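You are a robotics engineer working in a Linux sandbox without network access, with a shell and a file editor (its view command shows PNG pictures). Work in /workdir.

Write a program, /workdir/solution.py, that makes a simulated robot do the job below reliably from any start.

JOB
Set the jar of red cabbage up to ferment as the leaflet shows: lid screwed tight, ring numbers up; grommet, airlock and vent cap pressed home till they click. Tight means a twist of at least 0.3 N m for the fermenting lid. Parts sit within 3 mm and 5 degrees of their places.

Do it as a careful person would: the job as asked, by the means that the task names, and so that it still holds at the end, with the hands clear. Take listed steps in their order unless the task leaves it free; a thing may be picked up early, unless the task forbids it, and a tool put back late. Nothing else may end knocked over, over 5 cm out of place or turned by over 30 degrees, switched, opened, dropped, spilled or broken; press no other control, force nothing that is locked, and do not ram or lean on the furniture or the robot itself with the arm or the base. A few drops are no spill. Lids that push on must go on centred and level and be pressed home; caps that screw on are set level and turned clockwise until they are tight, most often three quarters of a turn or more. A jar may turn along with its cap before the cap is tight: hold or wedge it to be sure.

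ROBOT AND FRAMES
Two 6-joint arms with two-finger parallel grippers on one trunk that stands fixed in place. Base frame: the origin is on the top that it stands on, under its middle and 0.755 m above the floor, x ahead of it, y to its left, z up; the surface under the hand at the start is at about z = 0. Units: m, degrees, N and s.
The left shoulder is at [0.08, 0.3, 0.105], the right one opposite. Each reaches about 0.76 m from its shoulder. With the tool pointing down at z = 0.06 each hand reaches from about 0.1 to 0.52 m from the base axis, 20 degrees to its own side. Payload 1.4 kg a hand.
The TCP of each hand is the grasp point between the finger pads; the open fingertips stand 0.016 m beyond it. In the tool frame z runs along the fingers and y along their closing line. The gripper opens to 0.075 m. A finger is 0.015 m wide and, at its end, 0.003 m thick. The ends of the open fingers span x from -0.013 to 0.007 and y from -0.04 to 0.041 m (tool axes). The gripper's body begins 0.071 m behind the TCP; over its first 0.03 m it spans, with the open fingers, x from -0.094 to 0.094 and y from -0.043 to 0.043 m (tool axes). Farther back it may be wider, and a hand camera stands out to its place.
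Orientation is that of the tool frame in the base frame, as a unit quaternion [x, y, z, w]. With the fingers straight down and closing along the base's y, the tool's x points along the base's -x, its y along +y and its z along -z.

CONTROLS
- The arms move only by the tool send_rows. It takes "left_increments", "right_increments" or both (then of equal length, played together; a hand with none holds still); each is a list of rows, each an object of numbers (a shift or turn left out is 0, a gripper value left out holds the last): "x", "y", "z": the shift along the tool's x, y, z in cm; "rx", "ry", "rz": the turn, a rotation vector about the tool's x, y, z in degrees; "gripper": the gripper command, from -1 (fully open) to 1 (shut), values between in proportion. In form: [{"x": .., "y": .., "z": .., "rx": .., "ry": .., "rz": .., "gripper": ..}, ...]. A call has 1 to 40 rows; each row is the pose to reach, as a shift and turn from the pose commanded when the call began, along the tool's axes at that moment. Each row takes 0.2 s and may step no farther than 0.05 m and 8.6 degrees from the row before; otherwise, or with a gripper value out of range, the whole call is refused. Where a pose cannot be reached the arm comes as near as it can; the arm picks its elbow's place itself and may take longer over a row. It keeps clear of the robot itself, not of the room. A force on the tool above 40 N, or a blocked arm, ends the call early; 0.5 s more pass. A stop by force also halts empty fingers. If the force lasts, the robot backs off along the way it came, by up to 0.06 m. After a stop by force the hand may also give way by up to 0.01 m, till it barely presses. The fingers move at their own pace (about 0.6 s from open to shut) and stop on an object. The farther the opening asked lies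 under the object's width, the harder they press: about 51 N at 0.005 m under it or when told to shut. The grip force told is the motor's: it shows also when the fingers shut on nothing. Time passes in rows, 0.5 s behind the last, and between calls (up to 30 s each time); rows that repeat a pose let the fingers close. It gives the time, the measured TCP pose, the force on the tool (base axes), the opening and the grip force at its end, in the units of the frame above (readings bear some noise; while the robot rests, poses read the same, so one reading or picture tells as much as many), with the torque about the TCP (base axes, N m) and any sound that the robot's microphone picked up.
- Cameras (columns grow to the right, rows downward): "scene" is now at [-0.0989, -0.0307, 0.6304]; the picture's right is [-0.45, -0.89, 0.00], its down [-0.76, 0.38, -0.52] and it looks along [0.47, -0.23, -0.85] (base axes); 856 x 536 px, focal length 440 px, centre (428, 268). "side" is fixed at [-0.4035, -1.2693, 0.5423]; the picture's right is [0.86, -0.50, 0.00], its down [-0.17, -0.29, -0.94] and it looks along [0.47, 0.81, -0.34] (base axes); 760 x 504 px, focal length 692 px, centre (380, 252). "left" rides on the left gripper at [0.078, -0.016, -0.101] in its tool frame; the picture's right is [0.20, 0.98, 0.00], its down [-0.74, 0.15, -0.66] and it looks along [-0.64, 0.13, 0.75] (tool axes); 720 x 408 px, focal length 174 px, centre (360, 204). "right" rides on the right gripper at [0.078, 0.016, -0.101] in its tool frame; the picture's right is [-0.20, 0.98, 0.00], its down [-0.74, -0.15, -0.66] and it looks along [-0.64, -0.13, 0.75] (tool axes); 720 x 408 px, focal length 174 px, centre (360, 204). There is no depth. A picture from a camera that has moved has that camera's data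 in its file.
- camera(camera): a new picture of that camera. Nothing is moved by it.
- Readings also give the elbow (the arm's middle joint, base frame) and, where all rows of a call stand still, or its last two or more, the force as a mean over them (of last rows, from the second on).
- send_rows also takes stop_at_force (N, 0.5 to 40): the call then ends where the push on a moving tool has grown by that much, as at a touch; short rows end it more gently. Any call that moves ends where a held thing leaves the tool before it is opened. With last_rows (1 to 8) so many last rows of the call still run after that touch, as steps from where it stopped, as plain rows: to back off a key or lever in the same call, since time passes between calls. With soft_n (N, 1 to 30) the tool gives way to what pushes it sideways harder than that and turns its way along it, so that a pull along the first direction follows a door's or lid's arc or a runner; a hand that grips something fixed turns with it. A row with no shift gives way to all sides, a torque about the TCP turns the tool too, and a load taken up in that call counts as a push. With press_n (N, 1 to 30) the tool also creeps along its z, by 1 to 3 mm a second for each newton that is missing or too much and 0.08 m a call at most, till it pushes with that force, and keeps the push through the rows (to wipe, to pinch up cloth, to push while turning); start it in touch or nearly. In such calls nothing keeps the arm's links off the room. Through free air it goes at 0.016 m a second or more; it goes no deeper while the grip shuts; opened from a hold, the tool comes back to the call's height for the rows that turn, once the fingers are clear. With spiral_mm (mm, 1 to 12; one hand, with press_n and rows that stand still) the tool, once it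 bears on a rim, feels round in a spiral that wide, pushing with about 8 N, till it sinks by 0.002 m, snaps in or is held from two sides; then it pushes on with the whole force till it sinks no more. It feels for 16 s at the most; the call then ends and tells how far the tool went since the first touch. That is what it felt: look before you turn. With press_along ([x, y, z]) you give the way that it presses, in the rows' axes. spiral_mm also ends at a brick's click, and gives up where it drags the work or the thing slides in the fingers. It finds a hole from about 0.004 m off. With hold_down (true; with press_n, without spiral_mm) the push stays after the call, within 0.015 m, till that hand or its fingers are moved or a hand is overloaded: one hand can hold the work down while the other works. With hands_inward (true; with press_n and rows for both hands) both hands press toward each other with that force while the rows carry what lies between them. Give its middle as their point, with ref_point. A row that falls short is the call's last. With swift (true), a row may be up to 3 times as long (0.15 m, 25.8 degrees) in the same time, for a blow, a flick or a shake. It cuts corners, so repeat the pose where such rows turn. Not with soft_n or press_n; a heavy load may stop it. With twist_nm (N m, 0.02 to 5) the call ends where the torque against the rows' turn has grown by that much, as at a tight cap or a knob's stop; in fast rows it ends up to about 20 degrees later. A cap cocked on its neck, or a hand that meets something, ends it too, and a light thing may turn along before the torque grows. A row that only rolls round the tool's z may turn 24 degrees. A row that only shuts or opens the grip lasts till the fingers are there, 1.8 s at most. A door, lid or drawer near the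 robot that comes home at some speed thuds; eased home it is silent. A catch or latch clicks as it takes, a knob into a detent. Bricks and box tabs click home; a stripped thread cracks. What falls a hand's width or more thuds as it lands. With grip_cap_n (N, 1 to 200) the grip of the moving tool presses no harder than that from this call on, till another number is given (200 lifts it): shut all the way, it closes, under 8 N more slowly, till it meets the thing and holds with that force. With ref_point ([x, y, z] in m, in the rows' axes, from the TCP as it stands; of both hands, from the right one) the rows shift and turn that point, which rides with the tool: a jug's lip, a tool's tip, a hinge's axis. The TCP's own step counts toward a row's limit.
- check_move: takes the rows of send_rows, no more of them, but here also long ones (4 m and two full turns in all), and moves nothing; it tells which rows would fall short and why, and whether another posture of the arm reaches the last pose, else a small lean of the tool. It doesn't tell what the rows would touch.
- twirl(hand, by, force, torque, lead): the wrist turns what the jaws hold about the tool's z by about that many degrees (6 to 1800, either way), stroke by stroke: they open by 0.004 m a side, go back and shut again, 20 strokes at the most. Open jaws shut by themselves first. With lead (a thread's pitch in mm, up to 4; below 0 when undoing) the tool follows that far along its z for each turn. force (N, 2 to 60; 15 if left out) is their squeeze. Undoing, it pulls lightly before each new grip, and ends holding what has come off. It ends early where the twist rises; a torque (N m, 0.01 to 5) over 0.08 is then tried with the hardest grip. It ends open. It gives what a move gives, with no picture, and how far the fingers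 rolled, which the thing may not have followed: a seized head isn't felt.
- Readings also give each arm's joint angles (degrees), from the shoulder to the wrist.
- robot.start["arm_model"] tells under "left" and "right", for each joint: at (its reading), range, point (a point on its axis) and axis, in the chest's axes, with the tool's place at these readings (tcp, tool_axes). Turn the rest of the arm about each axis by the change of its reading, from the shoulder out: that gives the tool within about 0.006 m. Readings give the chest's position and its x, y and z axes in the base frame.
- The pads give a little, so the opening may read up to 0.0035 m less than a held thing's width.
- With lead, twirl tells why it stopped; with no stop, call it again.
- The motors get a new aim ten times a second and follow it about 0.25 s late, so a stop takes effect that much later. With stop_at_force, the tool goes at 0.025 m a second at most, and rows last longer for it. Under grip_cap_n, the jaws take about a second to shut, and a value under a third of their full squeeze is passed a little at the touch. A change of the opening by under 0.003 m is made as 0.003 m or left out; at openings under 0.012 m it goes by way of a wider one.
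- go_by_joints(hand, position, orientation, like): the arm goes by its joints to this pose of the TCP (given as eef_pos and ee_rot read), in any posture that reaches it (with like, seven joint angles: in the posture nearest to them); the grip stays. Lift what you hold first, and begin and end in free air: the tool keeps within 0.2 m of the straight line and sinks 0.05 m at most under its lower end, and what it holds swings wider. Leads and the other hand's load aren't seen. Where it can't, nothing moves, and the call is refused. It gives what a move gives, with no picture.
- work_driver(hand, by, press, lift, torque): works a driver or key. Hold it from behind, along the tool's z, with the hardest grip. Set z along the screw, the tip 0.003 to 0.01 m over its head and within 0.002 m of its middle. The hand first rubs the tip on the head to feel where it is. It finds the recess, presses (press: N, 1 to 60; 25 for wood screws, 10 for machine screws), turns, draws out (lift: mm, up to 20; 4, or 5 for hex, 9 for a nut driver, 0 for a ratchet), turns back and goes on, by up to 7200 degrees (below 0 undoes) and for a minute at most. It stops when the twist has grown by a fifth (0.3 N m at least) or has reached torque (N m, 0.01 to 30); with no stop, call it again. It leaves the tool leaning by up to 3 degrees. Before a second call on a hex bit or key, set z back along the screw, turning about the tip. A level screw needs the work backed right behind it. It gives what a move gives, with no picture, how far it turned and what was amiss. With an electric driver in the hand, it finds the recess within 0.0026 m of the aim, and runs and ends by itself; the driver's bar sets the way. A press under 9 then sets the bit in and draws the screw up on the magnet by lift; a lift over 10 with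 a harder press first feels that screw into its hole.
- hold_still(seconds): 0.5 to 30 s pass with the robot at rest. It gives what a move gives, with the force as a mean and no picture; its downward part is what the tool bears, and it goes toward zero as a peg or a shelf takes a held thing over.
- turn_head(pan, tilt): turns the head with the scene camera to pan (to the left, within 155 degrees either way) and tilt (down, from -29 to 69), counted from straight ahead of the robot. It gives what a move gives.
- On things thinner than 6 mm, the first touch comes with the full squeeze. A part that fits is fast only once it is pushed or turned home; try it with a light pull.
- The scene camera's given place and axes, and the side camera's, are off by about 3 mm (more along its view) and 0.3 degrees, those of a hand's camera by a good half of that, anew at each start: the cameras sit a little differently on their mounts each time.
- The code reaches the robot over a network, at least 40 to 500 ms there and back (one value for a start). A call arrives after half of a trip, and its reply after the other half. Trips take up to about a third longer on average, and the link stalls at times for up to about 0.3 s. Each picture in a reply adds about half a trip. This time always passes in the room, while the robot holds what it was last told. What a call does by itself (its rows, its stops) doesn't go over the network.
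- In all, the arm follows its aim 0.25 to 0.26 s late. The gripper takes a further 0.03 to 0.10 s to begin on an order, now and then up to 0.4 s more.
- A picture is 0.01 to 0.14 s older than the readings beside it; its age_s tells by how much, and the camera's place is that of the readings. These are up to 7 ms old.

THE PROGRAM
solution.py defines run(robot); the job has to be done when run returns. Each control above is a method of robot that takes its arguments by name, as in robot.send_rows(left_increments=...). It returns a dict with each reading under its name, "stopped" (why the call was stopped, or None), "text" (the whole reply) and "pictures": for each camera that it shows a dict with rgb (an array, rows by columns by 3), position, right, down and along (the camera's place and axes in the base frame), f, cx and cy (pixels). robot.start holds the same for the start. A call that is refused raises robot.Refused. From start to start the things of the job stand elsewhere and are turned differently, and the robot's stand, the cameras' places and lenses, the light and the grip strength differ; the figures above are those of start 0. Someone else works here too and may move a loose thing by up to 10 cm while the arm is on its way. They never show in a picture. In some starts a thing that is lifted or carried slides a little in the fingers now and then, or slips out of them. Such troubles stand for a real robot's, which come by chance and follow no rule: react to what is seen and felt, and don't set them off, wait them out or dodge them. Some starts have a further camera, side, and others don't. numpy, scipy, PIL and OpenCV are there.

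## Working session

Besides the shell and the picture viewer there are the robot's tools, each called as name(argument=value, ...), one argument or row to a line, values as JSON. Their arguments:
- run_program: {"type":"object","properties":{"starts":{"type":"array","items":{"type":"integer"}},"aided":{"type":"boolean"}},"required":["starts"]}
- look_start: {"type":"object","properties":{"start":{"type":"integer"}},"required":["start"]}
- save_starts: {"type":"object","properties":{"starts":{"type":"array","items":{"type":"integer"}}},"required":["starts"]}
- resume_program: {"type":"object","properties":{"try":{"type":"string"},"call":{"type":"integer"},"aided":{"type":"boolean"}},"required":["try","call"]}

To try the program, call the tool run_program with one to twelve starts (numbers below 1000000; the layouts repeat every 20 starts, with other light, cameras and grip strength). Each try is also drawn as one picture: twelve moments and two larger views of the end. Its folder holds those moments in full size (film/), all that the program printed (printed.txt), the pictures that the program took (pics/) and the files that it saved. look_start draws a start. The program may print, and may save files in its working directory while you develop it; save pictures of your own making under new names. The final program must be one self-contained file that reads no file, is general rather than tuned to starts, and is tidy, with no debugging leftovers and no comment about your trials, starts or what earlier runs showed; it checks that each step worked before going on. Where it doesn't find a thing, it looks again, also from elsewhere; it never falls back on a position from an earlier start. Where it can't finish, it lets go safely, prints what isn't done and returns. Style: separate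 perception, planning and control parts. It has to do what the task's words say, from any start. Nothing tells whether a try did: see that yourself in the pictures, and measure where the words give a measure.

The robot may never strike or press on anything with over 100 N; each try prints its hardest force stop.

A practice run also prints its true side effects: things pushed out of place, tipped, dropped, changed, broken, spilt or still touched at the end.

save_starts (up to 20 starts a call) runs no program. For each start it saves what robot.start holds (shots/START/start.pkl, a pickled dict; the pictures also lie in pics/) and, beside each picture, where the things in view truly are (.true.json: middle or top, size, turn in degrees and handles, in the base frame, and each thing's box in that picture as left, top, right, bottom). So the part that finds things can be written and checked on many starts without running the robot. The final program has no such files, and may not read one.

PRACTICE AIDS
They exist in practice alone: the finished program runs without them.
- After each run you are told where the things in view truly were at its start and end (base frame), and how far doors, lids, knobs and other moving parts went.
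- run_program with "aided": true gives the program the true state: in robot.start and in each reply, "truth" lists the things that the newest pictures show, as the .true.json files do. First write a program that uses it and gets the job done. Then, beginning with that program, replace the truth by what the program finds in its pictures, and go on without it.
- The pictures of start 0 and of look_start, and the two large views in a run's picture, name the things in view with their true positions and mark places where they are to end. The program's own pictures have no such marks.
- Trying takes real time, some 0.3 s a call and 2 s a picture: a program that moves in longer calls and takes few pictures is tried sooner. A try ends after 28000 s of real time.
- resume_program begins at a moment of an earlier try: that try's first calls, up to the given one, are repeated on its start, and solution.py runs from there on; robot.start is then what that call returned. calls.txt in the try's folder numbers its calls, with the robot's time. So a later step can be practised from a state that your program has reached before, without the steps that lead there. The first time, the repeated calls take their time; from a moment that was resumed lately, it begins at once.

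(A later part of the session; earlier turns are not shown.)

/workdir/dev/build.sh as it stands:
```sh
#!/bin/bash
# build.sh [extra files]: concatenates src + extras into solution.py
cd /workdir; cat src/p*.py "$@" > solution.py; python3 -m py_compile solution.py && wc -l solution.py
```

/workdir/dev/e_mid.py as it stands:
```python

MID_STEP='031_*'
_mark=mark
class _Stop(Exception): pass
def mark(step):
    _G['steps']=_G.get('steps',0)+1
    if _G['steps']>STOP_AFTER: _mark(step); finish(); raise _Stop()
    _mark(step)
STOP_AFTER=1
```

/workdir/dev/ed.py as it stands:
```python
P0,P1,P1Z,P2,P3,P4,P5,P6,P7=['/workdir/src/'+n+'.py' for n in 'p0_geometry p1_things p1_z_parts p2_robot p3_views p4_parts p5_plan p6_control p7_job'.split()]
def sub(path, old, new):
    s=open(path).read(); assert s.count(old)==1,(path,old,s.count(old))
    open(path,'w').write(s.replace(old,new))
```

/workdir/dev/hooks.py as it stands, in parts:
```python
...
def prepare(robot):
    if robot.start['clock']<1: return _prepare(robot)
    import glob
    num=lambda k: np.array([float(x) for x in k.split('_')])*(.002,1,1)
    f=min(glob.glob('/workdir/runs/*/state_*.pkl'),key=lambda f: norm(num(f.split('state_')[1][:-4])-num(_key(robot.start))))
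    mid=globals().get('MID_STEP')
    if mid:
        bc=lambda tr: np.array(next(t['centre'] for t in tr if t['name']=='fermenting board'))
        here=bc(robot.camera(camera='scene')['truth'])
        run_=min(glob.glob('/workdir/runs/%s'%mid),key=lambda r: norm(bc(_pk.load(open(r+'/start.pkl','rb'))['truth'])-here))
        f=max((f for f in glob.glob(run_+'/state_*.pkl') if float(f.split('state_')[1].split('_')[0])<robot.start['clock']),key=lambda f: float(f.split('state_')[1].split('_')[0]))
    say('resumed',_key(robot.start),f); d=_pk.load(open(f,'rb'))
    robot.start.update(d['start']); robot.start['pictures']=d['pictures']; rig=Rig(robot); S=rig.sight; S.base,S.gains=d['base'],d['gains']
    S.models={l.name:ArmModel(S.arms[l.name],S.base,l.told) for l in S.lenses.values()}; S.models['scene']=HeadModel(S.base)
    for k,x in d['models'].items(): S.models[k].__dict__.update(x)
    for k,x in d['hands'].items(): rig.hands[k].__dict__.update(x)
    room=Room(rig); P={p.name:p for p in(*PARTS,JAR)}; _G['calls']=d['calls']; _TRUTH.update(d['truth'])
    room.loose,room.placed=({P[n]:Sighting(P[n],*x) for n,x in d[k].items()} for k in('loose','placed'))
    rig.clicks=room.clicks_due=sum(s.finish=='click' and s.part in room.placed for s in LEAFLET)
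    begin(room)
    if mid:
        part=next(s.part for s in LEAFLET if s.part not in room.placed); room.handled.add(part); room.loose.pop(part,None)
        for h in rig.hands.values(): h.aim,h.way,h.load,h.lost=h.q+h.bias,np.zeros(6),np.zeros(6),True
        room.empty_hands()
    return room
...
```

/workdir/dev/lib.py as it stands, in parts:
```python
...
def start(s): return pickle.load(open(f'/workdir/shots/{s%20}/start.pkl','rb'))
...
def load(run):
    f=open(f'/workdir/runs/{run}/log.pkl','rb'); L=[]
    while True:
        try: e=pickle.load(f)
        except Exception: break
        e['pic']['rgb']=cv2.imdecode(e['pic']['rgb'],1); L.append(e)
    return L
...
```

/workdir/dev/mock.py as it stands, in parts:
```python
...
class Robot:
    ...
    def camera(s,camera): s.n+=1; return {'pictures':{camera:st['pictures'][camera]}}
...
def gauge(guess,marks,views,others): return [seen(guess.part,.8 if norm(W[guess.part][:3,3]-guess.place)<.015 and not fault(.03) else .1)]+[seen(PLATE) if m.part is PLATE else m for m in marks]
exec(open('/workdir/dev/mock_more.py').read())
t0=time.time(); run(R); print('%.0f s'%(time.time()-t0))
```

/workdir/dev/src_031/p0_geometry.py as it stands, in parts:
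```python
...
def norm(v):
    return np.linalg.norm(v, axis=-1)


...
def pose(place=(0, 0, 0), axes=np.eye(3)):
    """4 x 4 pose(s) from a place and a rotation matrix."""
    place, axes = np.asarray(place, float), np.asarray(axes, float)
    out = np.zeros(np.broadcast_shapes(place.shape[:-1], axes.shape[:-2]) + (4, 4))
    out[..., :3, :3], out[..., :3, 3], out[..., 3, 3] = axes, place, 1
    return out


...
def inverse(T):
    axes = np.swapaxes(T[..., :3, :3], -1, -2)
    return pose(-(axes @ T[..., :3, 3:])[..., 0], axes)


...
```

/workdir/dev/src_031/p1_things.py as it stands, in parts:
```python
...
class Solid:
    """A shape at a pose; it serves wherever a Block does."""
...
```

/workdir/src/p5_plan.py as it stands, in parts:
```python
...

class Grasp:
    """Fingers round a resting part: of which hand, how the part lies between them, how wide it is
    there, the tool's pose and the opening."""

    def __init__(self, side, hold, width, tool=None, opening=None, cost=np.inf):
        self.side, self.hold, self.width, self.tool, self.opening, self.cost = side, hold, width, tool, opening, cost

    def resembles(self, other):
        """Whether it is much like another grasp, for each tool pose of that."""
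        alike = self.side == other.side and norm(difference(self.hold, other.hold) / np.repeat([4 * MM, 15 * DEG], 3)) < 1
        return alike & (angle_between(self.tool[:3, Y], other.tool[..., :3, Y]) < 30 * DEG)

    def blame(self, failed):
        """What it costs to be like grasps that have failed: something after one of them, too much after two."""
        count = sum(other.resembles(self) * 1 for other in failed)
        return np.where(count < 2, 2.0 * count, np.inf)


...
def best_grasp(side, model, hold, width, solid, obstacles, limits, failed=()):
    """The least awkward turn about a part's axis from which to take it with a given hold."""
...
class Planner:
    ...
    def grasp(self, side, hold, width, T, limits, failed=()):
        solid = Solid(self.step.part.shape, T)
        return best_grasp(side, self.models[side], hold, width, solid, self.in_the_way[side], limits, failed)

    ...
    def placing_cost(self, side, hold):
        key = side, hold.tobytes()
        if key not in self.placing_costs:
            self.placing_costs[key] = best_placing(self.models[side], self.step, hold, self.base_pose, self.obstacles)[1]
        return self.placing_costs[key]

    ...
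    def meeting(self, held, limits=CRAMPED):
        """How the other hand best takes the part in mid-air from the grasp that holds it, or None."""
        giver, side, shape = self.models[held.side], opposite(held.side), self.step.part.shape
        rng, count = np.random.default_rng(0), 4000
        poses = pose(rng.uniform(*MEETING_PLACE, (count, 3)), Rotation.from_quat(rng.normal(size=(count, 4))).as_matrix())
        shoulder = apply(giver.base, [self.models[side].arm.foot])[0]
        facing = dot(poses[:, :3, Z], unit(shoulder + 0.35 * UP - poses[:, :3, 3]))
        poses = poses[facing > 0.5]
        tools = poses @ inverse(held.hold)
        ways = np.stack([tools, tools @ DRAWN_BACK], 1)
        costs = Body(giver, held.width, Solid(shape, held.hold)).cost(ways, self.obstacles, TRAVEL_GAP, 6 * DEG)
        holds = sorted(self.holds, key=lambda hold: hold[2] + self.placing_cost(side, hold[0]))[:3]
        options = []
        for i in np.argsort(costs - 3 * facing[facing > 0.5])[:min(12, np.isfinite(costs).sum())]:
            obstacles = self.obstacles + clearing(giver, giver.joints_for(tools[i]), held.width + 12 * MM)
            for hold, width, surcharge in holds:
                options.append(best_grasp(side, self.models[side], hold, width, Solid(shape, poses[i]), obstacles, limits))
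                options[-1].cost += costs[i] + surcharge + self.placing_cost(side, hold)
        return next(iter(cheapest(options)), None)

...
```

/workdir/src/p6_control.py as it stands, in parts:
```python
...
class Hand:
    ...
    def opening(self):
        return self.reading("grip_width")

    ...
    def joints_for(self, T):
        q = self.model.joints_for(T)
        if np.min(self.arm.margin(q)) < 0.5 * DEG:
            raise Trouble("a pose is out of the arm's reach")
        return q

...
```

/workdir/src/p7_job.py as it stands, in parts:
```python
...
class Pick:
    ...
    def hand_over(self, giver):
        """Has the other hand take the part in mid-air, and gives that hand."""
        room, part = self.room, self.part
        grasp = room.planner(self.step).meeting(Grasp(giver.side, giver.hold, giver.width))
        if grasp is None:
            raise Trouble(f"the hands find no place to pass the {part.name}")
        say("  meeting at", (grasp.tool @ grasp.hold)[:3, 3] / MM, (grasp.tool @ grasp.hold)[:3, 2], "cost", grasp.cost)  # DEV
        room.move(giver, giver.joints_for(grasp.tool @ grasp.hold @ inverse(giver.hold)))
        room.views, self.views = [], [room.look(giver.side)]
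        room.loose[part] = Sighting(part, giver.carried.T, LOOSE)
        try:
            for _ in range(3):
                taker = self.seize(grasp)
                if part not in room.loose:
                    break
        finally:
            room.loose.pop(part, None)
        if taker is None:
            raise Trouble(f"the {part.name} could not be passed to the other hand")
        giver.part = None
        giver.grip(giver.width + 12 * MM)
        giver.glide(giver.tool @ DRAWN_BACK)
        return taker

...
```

resume_program(
  try="031_start107",
  call=186,
  aided=true,
)

```text
start 107: the program ran to its end; ended at 882 s after 271 calls; force stops 0; side effects: none; picture: runs/032_start107/film.png
truly, at the start (base frame, m): press plate middle [0.245, 0.065, 0.033], turned -90.0 degrees; stoneware weight middle [0.429, -0.016, 0.025], turned -123.0 degrees; day counter ring middle [0.171, -0.194, 0.014], turned 113.0 degrees; airlock float middle [0.312, -0.266, 0.026], turned -111.0 degrees; fermenting lid middle [0.233, 0.179, 0.037], turned -66.0 degrees; grommet middle [0.186, -0.127, 0.021], turned 5.0 degrees; airlock middle [0.483, -0.216, 0.016], turned -20.0 degrees; vent cap middle [0.395, -0.104, 0.018], turned -15.0 degrees; jar of red cabbage middle [0.3, -0.07, 0.075], turned -90.0 degrees; dinner candle middle [0.649, 0.305, 0.238], turned 66.0 degrees; candlestick middle [0.649, 0.304, 0.07], turned -118.0 degrees; fermenting board middle [0.3, -0.07, 0.019], turned -90.0 degrees; serving turntable middle [0.65, -0.512, 0.022], turned to -0.0 degrees (shut 0.0, open 360.0); dinner candle middle [0.7, 0.489, 0.238], turned 98.0 degrees; candlestick middle [0.701, 0.488, 0.07], turned -86.0 degrees; leaflet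 middle [0.665, 0.0, 0.133], turned -90.0 degrees
truly, at the end (base frame, m): press plate middle [0.301, -0.069, 0.113], turned -105.0 degrees; stoneware weight middle [0.301, -0.068, 0.111], turned -156.0 degrees; day counter ring middle [0.17, -0.194, 0.014], turned 113.0 degrees; airlock float middle [0.312, -0.266, 0.026], turned -111.0 degrees; fermenting lid middle [0.3, -0.07, 0.146], turned 120.0 degrees; grommet middle [0.186, -0.127, 0.021], turned 5.0 degrees; airlock middle [0.483, -0.216, 0.016], turned -20.0 degrees; vent cap middle [0.395, -0.104, 0.018], turned -15.0 degrees; jar of red cabbage middle [0.3, -0.07, 0.075], turned -92.0 degrees; fermenting board middle [0.3, -0.07, 0.019], turned -90.0 degrees; leaflet middle [0.665, 0.0, 0.133], turned -90.0 degrees
truly, parts that move: serving turntable turns from 0 (shut) to 360 (open) degrees: -0 at the start, -0 to -0 on the way, -0 at the end
CRASH _Stop()
```

```bash
cd /workdir && cut -c1-190 runs/032_start107/log.txt | head -70
```

```text
resumed 351.8_0.2484_0.3033 /workdir/runs/031_start121/state_218.2_0.2592_0.3050.pkl
== fermenting lid t=358 resume at 117 cpu 1
  pic 0 left fit 0.23
  not on the jar
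  pic 3 left fit 0.17
  pic 4 left fit 0.14
  pic 5 left fit 0.11
  pic 6 left fit 0.14
  pic 7 right fit 0.36
spot fermenting lid lid q0.91 (m0.88 s0.92 sh1.6) at [ -9.2 116.8  36.5] tilt 179.6 | true [-10. 117.  37.] tilt 180
  pic 12 left fit 0.08
closer 3 lid q0.43 (m0.41 s0.44 sh3.9) at [ -8.8 115.8  36. ] tilt 179.1 | true [-10. 117.  37.] tilt 180 False
spot fermenting lid lid q0.77 (m0.83 s0.73 sh1.3) at [-10.  116.2  36.4] tilt 179.6 | true [-10. 117.  37.] tilt 180
grasp OVER left lean -144 width 3 cost 8.4
  pic 15 left fit 0.22
  look c152 pics [15] lid q0.80 (m0.83 s0.78 sh1.0) at [-11.2 116.8  37.3] tilt 176.9 | true [-10. 117.  37.] tilt 180
  pic 16 left fit 0.27
  look c154 pics [16] lid q0.67 (m0.82 s0.58 sh1.0) at [ -8.6 120.2  38. ] tilt 176.9 | true [-10. 117.  37.] tilt 180
  at grasp [-1.48 -1.29 -1.12  0.19 -0.05  0.01]
  pic 17 left fit 0.27
  look c156 pics [17, 13, 11] lid q0.45 (m0.50 s0.42 sh2.9) at [ -6.6 116.6  36.2] tilt 179.3 | true [-10. 117.  37.] tilt 180
  at grasp [ 0.37 -0.07  0.28  1.21  0.54 -0.3 ]
  closed 1.6 force 53.5
  meeting at [-13.06  88.78 298.61] [-0.58 -0.81  0.09] cost 5.615096544878195
  pic 18 left fit 0.20
  look c166 pics [19] lid q0.60 (m0.75 s0.69 sh0.7) at [-25.4  79.  294.9] tilt 83.1 | true [-26.  80. 297.] tilt 82
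  look c169 pics [21, 19, 20] lid q0.66 (m0.71 s0.63 sh1.9) at [-24.3  79.7 295.7] tilt 83.0 | true [-26.  80. 297.] tilt 82
  look c171 pics [22, 21] lid q0.75 (m0.74 s0.76 sh1.5) at [-24.9  79.1 295.2] tilt 82.9 | true [-26.  80. 297.] tilt 82
  at grasp [ 0.15 -0.51  1.08  0.34  0.11 -0.03]
  look c173 pics [23, 22, 21] lid q0.71 (m0.67 s0.73 sh2.3) at [-25.9  79.2 295.2] tilt 82.8 | true [-26.  80. 298.] tilt 82
  at grasp [-1.22 -0.34  0.07  0.08 -0.11 -0.18]
  closed 45.1 force 53.9
TROUBLE a pose is out of the arm's reach true [-25.  80. 297.] tilt 82 
  setting down at [-60.  140.   36.5] [ 0. -0.  1.] cost 5.118881374023436
grasp direct right lean 30 width 45 cost 3.7
  look c189 pics [25] lid q0.89 (m0.93 s0.87 sh1.0) at [-60.6 139.1  36.4] tilt 0.4 | true [-62. 140.  37.] tilt 0
  look c191 pics [26, 25] lid q0.85 (m0.90 s0.82 sh2.0) at [-60.5 139.6  36.3] tilt 0.4 | true [-62. 140.  37.] tilt 0
  at grasp [ 0.14  0.25 -1.68  0.22  0.48 -0.17]
  look c193 pics [27, 26, 25] lid q0.83 (m0.88 s0.79 sh2.9) at [-60.5 139.8  36.3] tilt 0.4 | true [-62. 140.  37.] tilt 0
  at grasp [ 1.4  -0.26  0.5   0.2   0.84 -0.1 ]
  closed 44.6 force 53.4
STOPPED stopped in row 8 (right hand): the held thing left the tool; the commanded pose is now the measured one
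  key heard thud
  key stopped in row 8 (right hand) the held thing left the tool; the commanded pose is now the measured one
  SOUND ['heard: thud']
TROUBLE stopped in row 8 (right hand): the held thing left the tool; the commanded pose is now the measured one true [-26. 112.  37.] tilt 0 
  LOST fermenting lid
  pic 28 left fit 0.14
  not on the jar
  pic 31 left fit 0.18
  pic 32 left fit 0.13
  pic 33 left fit 0.15
  pic 34 left fit 0.10
spot fermenting lid lid q0.92 (m0.90 s0.93 sh1.5) at [-25.7 111.1  36.5] tilt 0.4 | true [-26. 112.  37.] tilt 0
grasp direct left lean 30 width 45 cost 3.9
  pic 40 left fit 0.17
  look c230 pics [40] lid q0.81 (m0.80 s0.85 sh0.9) at [-27.8 112.8  35.8] tilt 3.0 | true [-26. 112.  37.] tilt 0
  pic 41 left fit 0.11
  look c232 pics [41] lid q0.76 (m0.77 s0.76 sh1.0) at [-24.6 114.8  36.5] tilt 2.0 | true [-26. 112.  37.] tilt 0
  at grasp [-1.94 -0.7  -2.62  0.2  -0.4  -0.01]
  pic 42 left fit 0.17
  look c234 pics [42] lid q0.68 (m0.73 s0.68 sh0.9) at [-23.3 116.   36.5] tilt 2.0 | true [-26. 112.  37.] tilt 0
  at grasp [ 0.59  0.35 -0.6  -0.47  0.38  0.21]
  closed 45.4 force 52.9
  watcher right
  pic 43 left fit 0.43
    merits [1.13 1.22 1.33]
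  measure c241 pics [43, 44] lid q0.53 (m0.32 s0.67 sh1.8) at [  2.5  -1.  194.9] tilt 3.3 | true [  1.  -3. 197.] tilt 4 moved [-0.42  3.66  0.7   0.9  -2.64]
       jar s0.83 sh1.5 cam [-0.1  4.7 -0.2]
  offset [ 3.87 -1.08 35.55] entry 2.2 tilt 3.3
```

View /workdir/runs/032_start107/film.png

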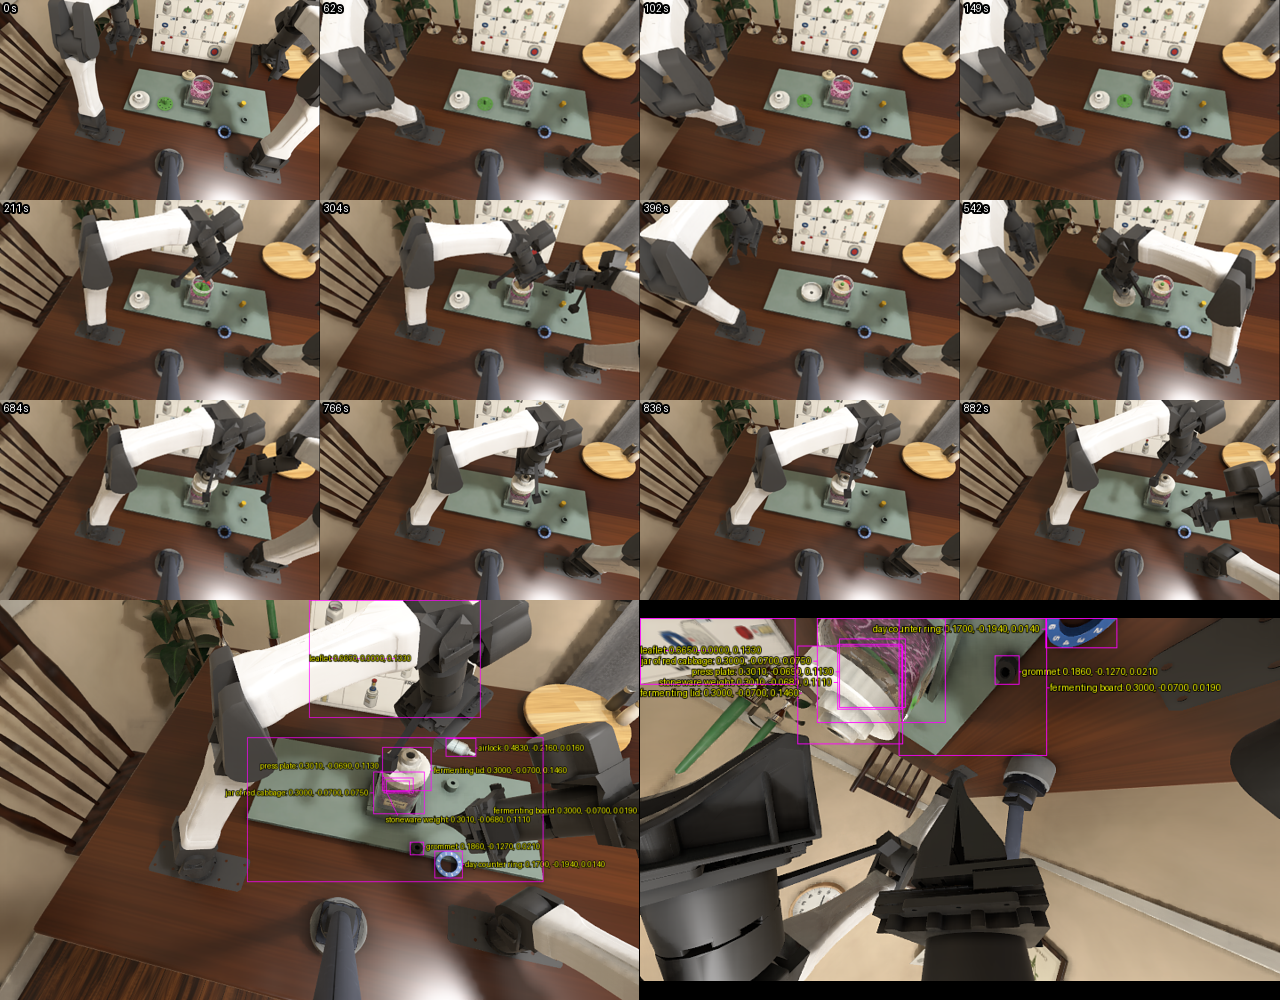

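```bash
cd /workdir && cat > /tmp/e5.py <<'EOF'
import sys; sys.path.insert(0,'/workdir/dev')
from ed import *
sub('/workdir/dev/hooks.py','''        bc=lambda tr: np.array(next(t['centre'] for t in tr if t['name']=='fermenting board'))
        here=bc(robot.camera(camera='scene')['truth'])
        run_=min(glob.glob('/workdir/runs/%s'%mid),key=lambda r: norm(bc(_pk.load(open(r+'/start.pkl','rb'))['truth'])-here))
''','''        here=robot.camera(camera='scene')['truth']
        run_=max(glob.glob('/workdir/runs/%s'%mid),key=lambda r: sum(t['name']==u['name'] and norm(np.subtract(t['centre'],u['centre']))<.003 for t in here for u in _pk.load(open(r+'/start.pkl','rb'))['truth']))
''')
sub(P5,'''class Grasp:
    """Fingers round a resting part: of which hand, how the part lies between them, how wide it is
    there, the tool's pose and the opening."""

    def __init__(self, side, hold, width, tool=None, opening=None, cost=np.inf):
        self.side, self.hold, self.width, self.tool, self.opening, self.cost = side, hold, width, tool, opening, cost
''','''class Grasp:
    """Fingers round a resting part: of which hand, how the part lies between them, how wide it is
    there, the tool's pose and the opening. If the other hand holds the part out, `offer` is its pose."""

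    def __init__(self, side, hold, width, tool=None, opening=None, cost=np.inf):
        self.side, self.hold, self.width, self.tool, self.opening, self.cost = side, hold, width, tool, opening, cost
        self.offer = None
''')
sub(P5,'''                options.append(best_grasp(side, self.models[side], hold, width, Solid(shape, poses[i]), obstacles, limits))
                options[-1].cost += costs[i] + surcharge + self.placing_cost(side, hold)
''','''                grasp = best_grasp(side, self.models[side], hold, width, Solid(shape, poses[i]), obstacles, limits)
                grasp.offer, grasp.cost = tools[i], grasp.cost + costs[i] + surcharge + self.placing_cost(side, hold)
                options.append(grasp)
''')
sub(P7,'''giver.joints_for(grasp.tool @ grasp.hold @ inverse(giver.hold)))''','''giver.joints_for(grasp.offer))''')
EOF
python3 /tmp/e5.py; dev/build.sh dev/hooks.py dev/e_mid.py; grep -n "resume at" runs/031_start12[028]/log.txt | cut -c1-120; for r in 122:466,472 128:196,202 120:306,312; do n=${r%%:*}; sed -n "${r##*:}p" runs/031_start$n/calls.txt | cut -c1-150; echo; done
```

```text
3109 solution.py
runs/031_start120/log.txt:9:== press plate t=39 resume at 18 cpu 27
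runs/031_start120/log.txt:17:  DROP press plate from [  5.  18. 186.] resume at 33
runs/031_start120/log.txt:52:== stoneware weight t=284 resume at 114 cpu 48
runs/031_start120/log.txt:89:== fermenting lid t=353 resume at 150 cpu 54
runs/031_start120/log.txt:97:  DROP fermenting lid from [  5. 304.  55.] resume at 168
runs/031_start120/log.txt:189:== day counter ring t=633 resume at 291 cpu 74
runs/031_start120/log.txt:197:  DROP day counter ring from [  64. -105.  222.] resume at 308
runs/031_start122/log.txt:10:== press plate t=38 resume at 18 cpu 19
runs/031_start122/log.txt:48:== stoneware weight t=114 resume at 56 cpu 27
runs/031_start122/log.txt:112:== fermenting lid t=226 resume at 122 cpu 42
runs/031_start122/log.txt:200:== day counter ring t=412 resume at 228 cpu 50
runs/031_start122/log.txt:233:== grommet t=474 resume at 264 cpu 56
runs/031_start122/log.txt:280:== airlock t=573 resume at 322 cpu 63
runs/031_start122/log.txt:320:== airlock float t=644 resume at 363 cpu 70
runs/031_start122/log.txt:328:  DROP airlock float from [-82.   1. 181.] resume at 380
runs/031_start122/log.txt:370:== vent cap t=838 resume at 452 cpu 90
runs/031_start122/log.txt:378:  DROP vent cap from [-20. -69. 198.] resume at 468
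runs/031_start128/log.txt:9:== press plate t=35 resume at 18 cpu 20
runs/031_start128/log.txt:47:== stoneware weight t=102 resume at 55 cpu 25
runs/031_start128/log.txt:55:  DROP stoneware weight from [ 72.  37. 173.] resume at 72
runs/031_start128/log.txt:114:== fermenting lid t=403 resume at 181 cpu 88
runs/031_start128/log.txt:122:  DROP fermenting lid from [ 34. 109. 185.] resume at 198
466 868.0 s send_rows
467 869.8 s send_rows
468 871.7 s send_rows
469 874.7 s send_rows
470 875.7 s go_by_joints
471 880.1 s send_rows
472 885.0 s send_rows

196 427.8 s send_rows
197 428.8 s send_rows
198 430.6 s send_rows
199 433.0 s send_rows
200 433.8 s go_by_joints
201 438.0 s send_rows
202 442.2 s send_rows

306 666.0 s send_rows
307 667.3 s send_rows
308 669.3 s send_rows
309 672.8 s send_rows
310 673.9 s go_by_joints
311 676.8 s send_rows
312 685.5 s send_rows
```

resume_program(
  try="031_start124",
  call=35,
  aided=true,
)

```text
start 124: the program ran to its end; ended at 479 s after 154 calls; force stops 0; side effects: none; picture: runs/033_start124/film.png
truly, at the start (base frame, m): press plate middle [0.249, 0.131, 0.033], turned -105.0 degrees; stoneware weight middle [0.449, 0.099, 0.022], turned 23.0 degrees; day counter ring middle [0.309, -0.301, 0.012], turned 92.0 degrees; airlock float middle [0.401, -0.055, 0.026], turned 75.0 degrees; fermenting lid middle [0.256, 0.261, 0.037], turned -11.0 degrees; grommet middle [0.209, -0.225, 0.021], turned 174.0 degrees; airlock middle [0.415, 0.006, 0.028], turned 134.0 degrees; vent cap middle [0.354, -0.194, 0.018], turned 120.0 degrees; salt shaker middle [0.566, -0.511, 0.06], turned -123.0 degrees; jar of red cabbage middle [0.3, 0.03, 0.075], turned -90.0 degrees; serving turntable middle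 [0.645, -0.435, 0.022], turned to -0.0 degrees (shut 0.0, open 360.0); fermenting board middle [0.3, 0.03, 0.019], turned -90.0 degrees; candlestick middle [0.677, 0.407, 0.07], turned -111.0 degrees; dinner candle middle [0.677, 0.408, 0.238], turned 74.0 degrees; leaflet middle [0.665, 0.1, 0.133], turned -90.0 degrees; pepper shaker middle [0.609, -0.539, 0.06], turned -123.0 degrees
truly, at the end (base frame, m): press plate middle [0.299, 0.03, 0.113], turned -42.0 degrees; stoneware weight middle [0.449, 0.099, 0.022], turned 23.0 degrees; day counter ring middle [0.309, -0.301, 0.012], turned 92.0 degrees; airlock float middle [0.401, -0.055, 0.026], turned 75.0 degrees; fermenting lid middle [0.256, 0.261, 0.037], turned -11.0 degrees; grommet middle [0.209, -0.225, 0.021], turned 174.0 degrees; airlock middle [0.396, 0.029, 0.028], turned 129.0 degrees; vent cap middle [0.354, -0.194, 0.018], turned 120.0 degrees; jar of red cabbage middle [0.3, 0.03, 0.075], turned -90.0 degrees; fermenting board middle [0.3, 0.03, 0.019], turned -90.0 degrees; leaflet middle [0.665, 0.1, 0.133], turned -90.0 degrees
truly, parts that move: serving turntable turns from 0 (shut) to 360 (open) degrees: -0 at the start, -0 to -0 on the way, -0 at the end
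CRASH _Stop()
```

resume_program(
  try="031_start115",
  call=234,
  aided=true,
)

```text
start 115: the program ran to its end; ended at 750 s after 154 calls; force stops 0; side effects: none; picture: runs/034_start115/film.png
truly, at the start (base frame, m): press plate middle [0.182, 0.165, 0.033], turned -31.0 degrees; stoneware weight middle [0.388, 0.041, 0.028], turned 89.0 degrees; day counter ring middle [0.402, -0.117, 0.017], turned -9.0 degrees; airlock float middle [0.359, -0.294, 0.026], turned 113.0 degrees; fermenting lid middle [0.308, 0.234, 0.037], turned -66.0 degrees; grommet middle [0.365, -0.244, 0.021], turned -7.0 degrees; airlock middle [0.257, -0.219, 0.028], turned 175.0 degrees; vent cap middle [0.265, -0.404, 0.006], turned 62.0 degrees; jar of red cabbage middle [0.3, -0.07, 0.075], turned -90.0 degrees; candlestick middle [0.642, 0.295, 0.07], turned -63.0 degrees; dinner candle middle [0.641, 0.296, 0.238], turned 121.0 degrees; fermenting board middle [0.3, -0.07, 0.019], turned -90.0 degrees; candlestick middle [0.645, 0.461, 0.07], turned -93.0 degrees; dinner candle middle [0.645, 0.462, 0.238], turned 91.0 degrees; serving turntable middle [0.638, -0.537, 0.022], turned to -0.0 degrees (shut 0.0, open 360.0); leaflet middle [0.665, 0.0, 0.133], turned -90.0 degrees
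truly, at the end (base frame, m): press plate middle [0.299, -0.07, 0.113], turned -42.0 degrees; stoneware weight middle [0.3, -0.071, 0.111], turned 108.0 degrees; day counter ring middle [0.402, -0.117, 0.017], turned -9.0 degrees; airlock float middle [0.359, -0.294, 0.026], turned 113.0 degrees; fermenting lid middle [0.3, -0.07, 0.146], turned -94.0 degrees; grommet middle [0.365, -0.244, 0.021], turned -7.0 degrees; airlock middle [0.297, -0.299, 0.028], turned -145.0 degrees; vent cap middle [0.265, -0.404, 0.006], turned 62.0 degrees; jar of red cabbage middle [0.3, -0.07, 0.075], turned -95.0 degrees; fermenting board middle [0.3, -0.07, 0.019], turned -90.0 degrees; leaflet middle [0.665, 0.0, 0.133], turned -90.0 degrees
truly, parts that move: serving turntable turns from 0 (shut) to 360 (open) degrees: -0 at the start, -0 to -0 on the way, -0 at the end
CRASH _Stop()
```

```bash
cd /workdir && for r in 033_start124 034_start115; do echo "--- $r"; grep -vE "merits|turned|poised|^      " runs/$r/log.txt | cut -c1-180 | head -70; done
```

```text
--- 033_start124
resumed 90.1_0.2695_0.2469 /workdir/runs/031_start124/state_35.9_0.2491_0.2487.pkl
== press plate t=96 resume at 20 cpu 1
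  not on the jar
spot press plate plate q0.87 (m0.90 s0.85 sh3.0) at [-86.2 123.8  29. ] tilt 128.9 | true [-87. 124.  29.] tilt 128
closer 3 plate q0.42 (m0.43 s0.41 sh4.0) at [-86.5 122.7  29.7] tilt 126.2 | true [-82. 127.  29.] tilt 128 False
spot press plate plate q0.82 (m0.76 s0.86 sh1.9) at [-80.3 126.5  27. ] tilt 128.6 | true [-82. 127.  29.] tilt 128
TROUBLE no hand can take the press plate true [-82. 127.  29.] tilt 128 
  not on the jar
spot press plate plate q0.84 (m0.83 s0.86 sh3.0) at [-81.1 126.2  28.1] tilt 127.6 | true [-82. 127.  29.] tilt 128
closer 3 plate q0.84 (m0.82 s0.86 sh4.0) at [-80.1 126.1  27.3] tilt 128.6 | true [-82. 127.  29.] tilt 128 False
TROUBLE no hand can take the press plate true [-82. 127.  29.] tilt 128 
  not on the jar
spot press plate plate q0.85 (m0.84 s0.85 sh3.0) at [-81.1 126.6  27.8] tilt 128.0 | true [-82. 127.  29.] tilt 128
closer 3 plate q0.67 (m0.63 s0.70 sh5.0) at [-81.1 126.7  28. ] tilt 127.4 | true [-82. 127.  29.] tilt 128 False
grasp OVER right lean -180 width 3 cost 8.1
  look c116 pics [45, 42, 34] plate q0.77 (m0.76 s0.78 sh3.0) at [-80.7 126.5  27.4] tilt 128.6 | true [-82. 127.  29.] tilt 128
  look c118 pics [46, 42, 34] plate q0.76 (m0.73 s0.78 sh3.0) at [-80.8 126.3  27.8] tilt 128.6 | true [-82. 127.  29.] tilt 128
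  at grasp [ 0.75 -0.58 -1.16  0.12  0.15 -0.1 ]
  look c120 pics [47, 46, 42] plate q0.53 (m0.38 s0.63 sh3.0) at [-79.8 127.4  28.4] tilt 127.7 | true [-82. 127.  29.] tilt 128
  at grasp [ 0.09 -0.38 -0.88 -1.44 -0.41  0.77]
  closed 3.2 force 29.9
  meeting at [-31.13 -19.95 206.22] [-0.18  0.37  0.91] cost 4.0233826593188
  look c132 pics [49, 48] plate q0.83 (m0.78 s0.86 sh1.6) at [-35.2 -19.9 207.1] tilt 23.6 | true [-35. -22. 205.] tilt 24
  look c135 pics [50, 49, 48] plate q0.82 (m0.73 s0.89 sh2.5) at [-35.3 -19.8 206.5] tilt 24.6 | true [-35. -22. 204.] tilt 24
  at grasp [ 0.83 -0.51 -0.43  0.32  0.27 -0.06]
  look c137 pics [51, 50, 48] plate q0.79 (m0.66 s0.88 sh2.5) at [-35.2 -19.9 206. ] tilt 25.2 | true [-35. -22. 204.] tilt 24
  at grasp [ 0.16 -0.19 -0.63 -0.66  1.03  0.61]
  closed 11.8 force 24.6
  watcher right
  measure c146 pics [52, 53] plate q0.88 (m0.84 s0.90 sh1.7) at [  0.8  -0.9 184.1] tilt 0.6 | true [  1.  -1. 183.] tilt 1 moved [ 0.43 -0.33 -0.67 -0.32  0.82]
  offset [ 0.62 -0.85 28.2 ] entry 2.2 tilt 0.6
  measure c150 pics [54, 55] plate q0.90 (m0.85 s0.92 sh1.7) at [  0.6   1.6 160.4] tilt 0.5 | true [  1.   2. 159.] tilt 1 moved [-0.23  1.39 -0.53  0.01 -0.  ]
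  offset [0.54 1.81 4.46] entry 2.2 tilt 0.5
  lowered None [-2.74  0.41 -9.62] [3.1, -2.8, 1.2]
  measure c155 pics [56, 57] plate q0.65 (m0.52 s0.74 sh1.5) at [ -2.1   1.2 146.4] tilt 1.0 | true [ -2.   1. 145.] tilt 1 moved [-0.56  0.56  0.11 -0.87 -0.66]
  offset [-2.48  1.   -9.53] entry 2.2 tilt 1.0
  measure c158 pics [58, 59] plate q0.61 (m0.39 s0.76 sh1.5) at [ -1.   -0.1 116.2] tilt 0.6 | true [ -1.   0. 115.] tilt 1 moved [ 0.42 -0.25 -0.19  0.41  0.27]
  offset [ -1.     0.13 -39.65] entry 2.2 tilt 0.6
  measure c165 pics [60, 61] plate q0.62 (m0.41 s0.76 sh1.5) at [ -1.1  -0.2 114.8] tilt 0.5 | true [ -1.   0. 113.] tilt 1 moved [ 0.1  -0.61  0.05  0.36  0.02]
  offset [ -0.98  -0.09 -41.15] entry 2.2 tilt 0.5
  inspect c170 pics [62, 63] plate q0.67 (m0.52 s0.77 sh1.9) at [ -1.   -0.2 113.9] tilt 0.1 | true [ -1.   0. 113.] tilt 0
  ended [-0.96 -0.21  0.48] tilt 0.1 fast True
== stoneware weight t=478 resume at 168 cpu 76
== end t=478 cpu 76 calls 171
  FINAL press plate true [ -1.   0. 113.] tilt 0
  FINAL stoneware weight true [149.  69.  22.] tilt 12
  FINAL fermenting lid true [-44. 231.  37.] tilt 0
  FINAL day counter ring true [   9. -331.   12.] tilt 15
  FINAL grommet true [ -91. -255.   21.] tilt 0
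  FINAL airlock true [96. -1. 28.] tilt 90
  FINAL airlock float true [101. -85.  26.] tilt 0
  FINAL vent cap true [  54. -224.   18.] tilt 0
Traceback (most recent call last):
  File "solution.py", line 3098, in run
    try: _run(robot)
  File "solution.py", line 2977, in run
    mark(to_do[0])  # DEV
    ~~~~^^^^^^^^^^
  File "solution.py", line 3107, in mark
    if _G['steps']>STOP_AFTER: _mark(step); finish(); raise _Stop()
<run_path>._Stop

--- 034_start115
resumed 450.5_0.3123_0.2485 /workdir/runs/031_start115/state_417.6_0.1853_0.3016.pkl
== fermenting lid t=456 resume at 220 cpu 1
  not on the jar
spot fermenting lid lid q0.76 (m0.78 s0.75 sh3.9) at [155.1 154.6  29.7] tilt 135.3 | true [156. 154.  29.] tilt 135
closer 3 lid q0.64 (m0.66 s0.62 sh5.0) at [155.6 154.8  28.6] tilt 135.0 | true [156. 154.  29.] tilt 135 False
grasp OVER left lean -144 width 3 cost 8.8
  look c255 pics [15, 12, 13] lid q0.62 (m0.65 s0.59 sh3.0) at [155.1 155.2  29.1] tilt 135.0 | true [156. 154.  29.] tilt 135
  look c257 pics [16, 13, 12] lid q0.62 (m0.65 s0.60 sh3.0) at [155.1 155.3  29.2] tilt 135.1 | true [156. 154.  29.] tilt 135
  at grasp [ 0.81 -0.61 -1.22  0.04  0.01  0.02]
  look c259 pics [17, 13, 12] lid q0.60 (m0.65 s0.58 sh2.9) at [155.1 155.3  28.7] tilt 135.0 | true [156. 154.  29.] tilt 135
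  at grasp [-0.26  0.04 -0.28 -0.95 -1.78 -0.54]
  closed 2.3 force 57.2
  meeting at [-66.84 -44.81 269.5 ] [-0.89 -0.45  0.09] cost 5.358948111638341
  look c268 pics [19, 18] lid q0.69 (m0.60 s0.75 sh1.6) at [-69.4 -46.4 269.2] tilt 84.5 | true [-70. -48. 270.] tilt 84
  pic 20 right fit 0.00
  look c270 pics [20, 19, 18] lid q0.71 (m0.64 s0.75 sh2.3) at [-69.6 -45.9 269.2] tilt 84.7 | true [-71. -48. 270.] tilt 84
  at grasp [-1.51  0.25 -0.65 -0.25  0.17 -0.06]
  look c272 pics [21, 19, 18] lid q0.67 (m0.59 s0.73 sh2.4) at [-69.7 -46.5 268.9] tilt 84.5 | true [-71. -48. 270.] tilt 84
  at grasp [-1.29 -0.88  0.78 -0.08 -0.35  0.09]
  closed 45.9 force 45.2
  watcher left
  measure c284 pics [22, 23] lid q0.64 (m0.54 s0.71 sh1.7) at [ -0.6   2.  173.5] tilt 1.6 | true [ -1.   2. 174.] tilt 1 moved [ 2.05  1.06 -1.32 -0.98  0.76]
  offset [-0.11  1.5  14.06] entry 2.2 tilt 1.6
  measure c288 pics [24, 25] lid q0.69 (m0.59 s0.76 sh1.7) at [  0.    0.2 163.2] tilt 0.6 | true [  0.   0. 164.] tilt 1 moved [ 0.1  -0.34 -0.12 -0.98 -0.28]
  offset [-0.22  0.07  3.77] entry 2.2 tilt 0.6
  lowered None [ 0.74  0.91 -7.82] [-0.4, 0.3, -0.1]
  measure c294 pics [26, 27] lid q0.66 (m0.60 s0.69 sh1.7) at [  0.5   1.2 151.1] tilt 0.4 | true [  1.   0. 152.] tilt 1 moved [-0.67 -0.62 -0.17 -1.08 -0.16]
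  offset [ 0.57  1.02 -8.31] entry 2.2 tilt 0.4
  pushed 3 [ 1.09 -0.01 -8.97] [-1.9, 0.1, 1.4] open 45.9 true [  1.   0. 152.] tilt 0
  pushed 5 [ 1.1   0.2  -9.37] [-0.1, 1.7, 7.5] open 45.9 true [  1.   0. 152.] tilt 0
  measure c299 pics [28, 29] lid q0.66 (m0.59 s0.71 sh1.7) at [  0.1   1.3 150.6] tilt 0.5 | true [  1.   0. 152.] tilt 0 moved [ 0.88  0.15  0.52 -1.3   0.09]
  offset [ 0.29  1.17 -8.79] entry 2.2 tilt 0.5
  closed 44.9 force 42.0
  measure c314 pics [30, 31] lid q0.78 (m0.70 s0.83 sh1.5) at [ -0.5  -0.2 150.8] tilt 0.3 | true [  0.   0. 150.] tilt 0 moved [ 0.39 -0.54  0.07 -1.87 -0.17]
  offset [-0.58 -0.16 -8.65] entry 2.2 tilt 0.3
  closed 46.2 force 41.9
  measure c329 pics [32, 33] lid q0.77 (m0.70 s0.81 sh1.5) at [ -1.    0.3 149.1] tilt 0.1 | true [  0.   0. 149.] tilt 0 moved [ 0.49 -1.25 -0.29 -2.53  0.11]
  offset [ -1.1    0.33 -10.26] entry 2.2 tilt 0.1
  closed 46.2 force 44.6
  measure c344 pics [34, 35] lid q0.76 (m0.70 s0.81 sh1.5) at [ -0.5   0.1 147.6] tilt 0.3 | true [  0.   0. 147.] tilt 0 moved [ 0.48 -0.78  0.37 -2.84 -0.14]
  offset [ -0.65   0.12 -11.85] entry 2.2 tilt 0.3
  closed 46.2 force 45.3
  measure c362 pics [36, 37] lid q0.78 (m0.70 s0.83 sh1.5) at [ -0.5   0.1 146. ] tilt 0.5 | true [  1.   0. 146.] tilt 0 moved [-0.65 -0.55 -0.33 -2.61 -1.22]
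  offset [ -0.67   0.27 -13.39] entry 2.2 tilt 0.5
  watcher left
  inspect c370 pics [38, 39] lid q0.68 (m0.58 s0.75 sh2.0) at [ -0.2   0.4 145.5] tilt 0.6 | true [  0.   0. 146.] tilt 0
  ended [-0.22  0.41 -0.28] tilt 0.6 fast True
== day counter ring t=749 resume at 368 cpu 60
== end t=749 cpu 60 calls 371
  FINAL press plate true [ -1.   0. 113.] tilt 0
  FINAL stoneware weight true [  0.  -1. 111.] tilt 0
  FINAL fermenting lid true [  0.   0. 146.] tilt 0
  FINAL day counter ring true [102. -47.  17.] tilt 0
  FINAL grommet true [  65. -174.   21.] tilt 0
  FINAL airlock true [  -3. -229.   28.] tilt 90
  FINAL airlock float true [  59. -224.   26.] tilt 0
  FINAL vent cap true [ -35. -334.    6.] tilt 0
Traceback (most recent call last):
  File "solution.py", line 3098, in run
    try: _run(robot)
  File "solution.py", line 2977, in run
    mark(to_do[0])  # DEV
    ~~~~^^^^^^^^^^
  File "solution.py", line 3107, in mark
    if _G['steps']>STOP_AFTER: _mark(step); finish(); raise _Stop()
<run_path>._Stop
```

View /workdir/runs/033_start124/film.png

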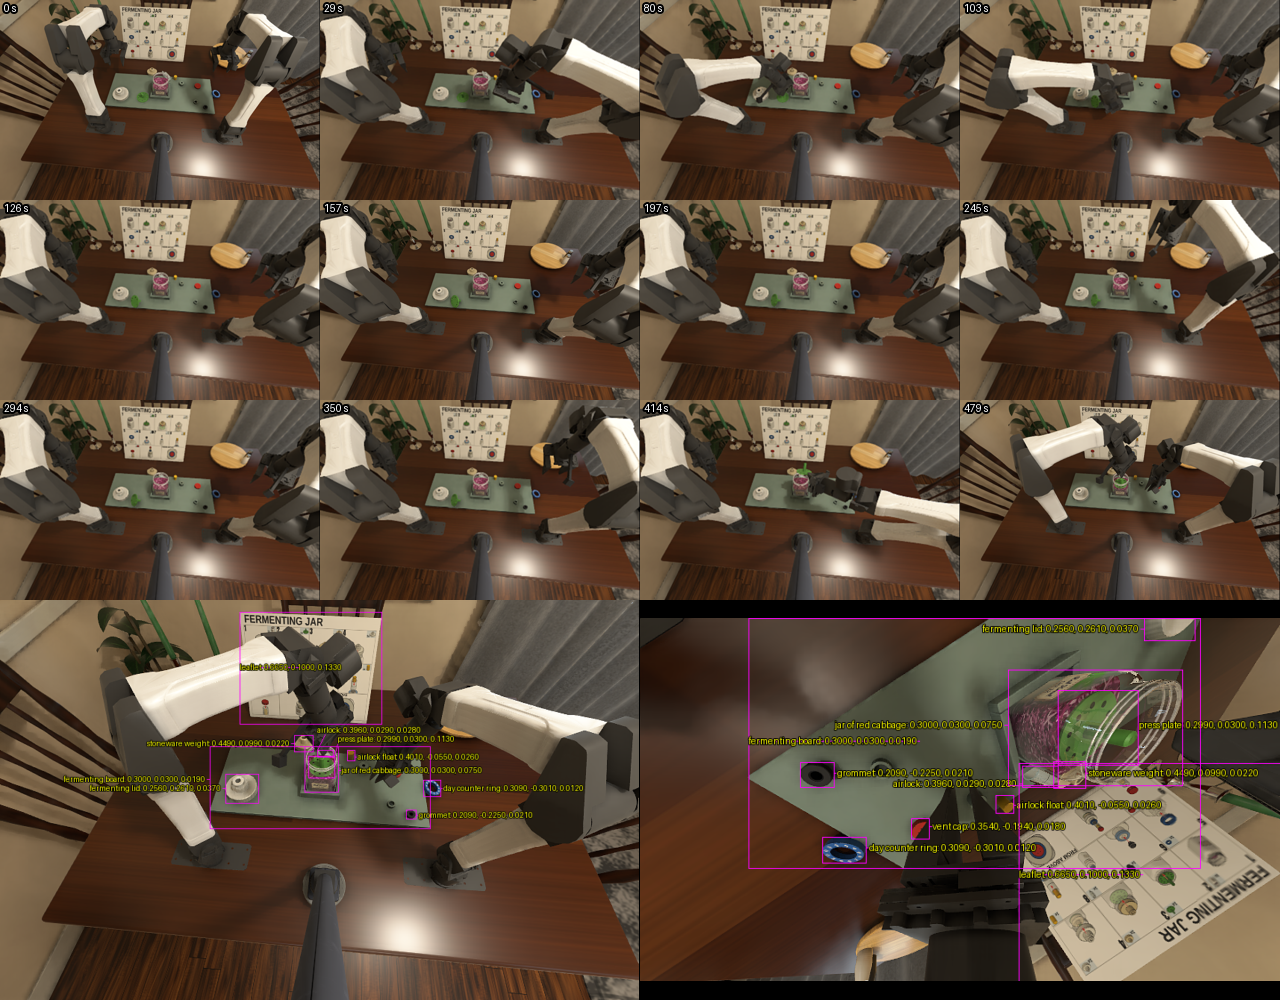

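resume_program(
  try="031_start128",
  call=199,
  aided=true,
)

```text
start 128: the program ran to its end; ended at 669 s after 147 calls; force stops 0; side effects: none; picture: runs/035_start128/film.png
truly, at the start (base frame, m): press plate middle [0.172, 0.162, 0.031], turned -137.0 degrees; stoneware weight middle [0.436, 0.004, 0.024], turned 69.0 degrees; day counter ring middle [0.304, -0.181, 0.017], turned 87.0 degrees; airlock float middle [0.236, -0.297, 0.026], turned -118.0 degrees; fermenting lid middle [0.295, 0.222, 0.037], turned -167.0 degrees; grommet middle [0.38, -0.135, 0.021], turned -121.0 degrees; airlock middle [0.254, 0.03, 0.028], turned 161.0 degrees; vent cap middle [0.381, -0.368, 0.018], turned 59.0 degrees; jar of red cabbage middle [0.3, -0.07, 0.075], turned -90.0 degrees; fermenting board middle [0.3, -0.07, 0.019], turned -90.0 degrees; candlestick middle [0.691, 0.287, 0.07], turned -75.0 degrees; dinner candle middle [0.69, 0.288, 0.238], turned 110.0 degrees; candlestick middle [0.663, 0.463, 0.07], turned -95.0 degrees; dinner candle middle [0.663, 0.464, 0.238], turned 90.0 degrees; leaflet middle [0.665, 0.0, 0.133], turned -90.0 degrees; serving turntable middle [0.662, -0.591, 0.022], turned to -0.0 degrees (shut 0.0, open 360.0)
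truly, at the end (base frame, m): press plate middle [0.3, -0.069, 0.113], turned -79.0 degrees; stoneware weight middle [0.3, -0.068, 0.111], turned 153.0 degrees; day counter ring middle [0.304, -0.181, 0.017], turned 87.0 degrees; airlock float middle [0.236, -0.297, 0.026], turned -118.0 degrees; fermenting lid middle [0.3, -0.069, 0.146], turned 42.0 degrees; grommet middle [0.38, -0.135, 0.021], turned -121.0 degrees; airlock middle [0.25, 0.016, 0.028], turned -103.0 degrees; vent cap middle [0.381, -0.368, 0.018], turned 59.0 degrees; jar of red cabbage middle [0.3, -0.069, 0.075], turned -92.0 degrees; fermenting board middle [0.3, -0.07, 0.019], turned -90.0 degrees; leaflet middle [0.665, 0.0, 0.133], turned -90.0 degrees
truly, parts that move: serving turntable turns from 0 (shut) to 360 (open) degrees: -0 at the start, -0 to -0 on the way, -0 at the end
CRASH _Stop()
```

resume_program(
  try="031_start120",
  call=309,
  aided=true,
)

```text
start 120: the program ran to its end; ended at 911 s after 92 calls; force stops 0; side effects: none; picture: runs/036_start120/film.png
truly, at the start (base frame, m): press plate middle [0.163, 0.039, 0.029], turned 141.0 degrees; stoneware weight middle [0.359, -0.071, 0.028], turned 69.0 degrees; day counter ring middle [0.288, -0.486, 0.015], turned 140.0 degrees; airlock float middle [0.201, -0.357, 0.026], turned -103.0 degrees; fermenting lid middle [0.305, 0.135, 0.037], turned -39.0 degrees; grommet middle [0.221, -0.143, 0.021], turned 6.0 degrees; airlock middle [0.246, -0.627, 0.016], turned -76.0 degrees; vent cap middle [0.426, -0.2, 0.015], turned -26.0 degrees; jar of red cabbage middle [0.3, -0.17, 0.075], turned -90.0 degrees; fermenting board middle [0.3, -0.17, 0.019], turned -90.0 degrees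; candlestick middle [0.648, 0.203, 0.07], turned -88.0 degrees; dinner candle middle [0.647, 0.204, 0.238], turned 97.0 degrees; candlestick middle [0.685, 0.363, 0.07], turned -95.0 degrees; dinner candle middle [0.684, 0.365, 0.238], turned 89.0 degrees; leaflet middle [0.665, -0.1, 0.133], turned -90.0 degrees; serving turntable middle [0.58, -0.618, 0.022], turned to -0.0 degrees (shut 0.0, open 360.0)
truly, at the end (base frame, m): press plate middle [0.299, -0.171, 0.113], turned 91.0 degrees; stoneware weight middle [0.299, -0.17, 0.111], turned 96.0 degrees; day counter ring middle [0.3, -0.171, 0.164], turned 77.0 degrees; airlock float middle [0.201, -0.357, 0.026], turned -103.0 degrees; fermenting lid middle [0.3, -0.17, 0.146], turned -166.0 degrees; grommet middle [0.221, -0.143, 0.021], turned 6.0 degrees; airlock middle [0.246, -0.627, 0.016], turned -76.0 degrees; vent cap middle [0.427, -0.2, 0.015], turned -25.0 degrees; jar of red cabbage middle [0.3, -0.17, 0.075], turned -94.0 degrees; fermenting board middle [0.3, -0.17, 0.019], turned -90.0 degrees; leaflet middle [0.665, -0.1, 0.133], turned -90.0 degrees
truly, parts that move: serving turntable turns from 0 (shut) to 360 (open) degrees: -0 at the start, -0 to -0 on the way, -0 at the end
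CRASH _Stop()
```

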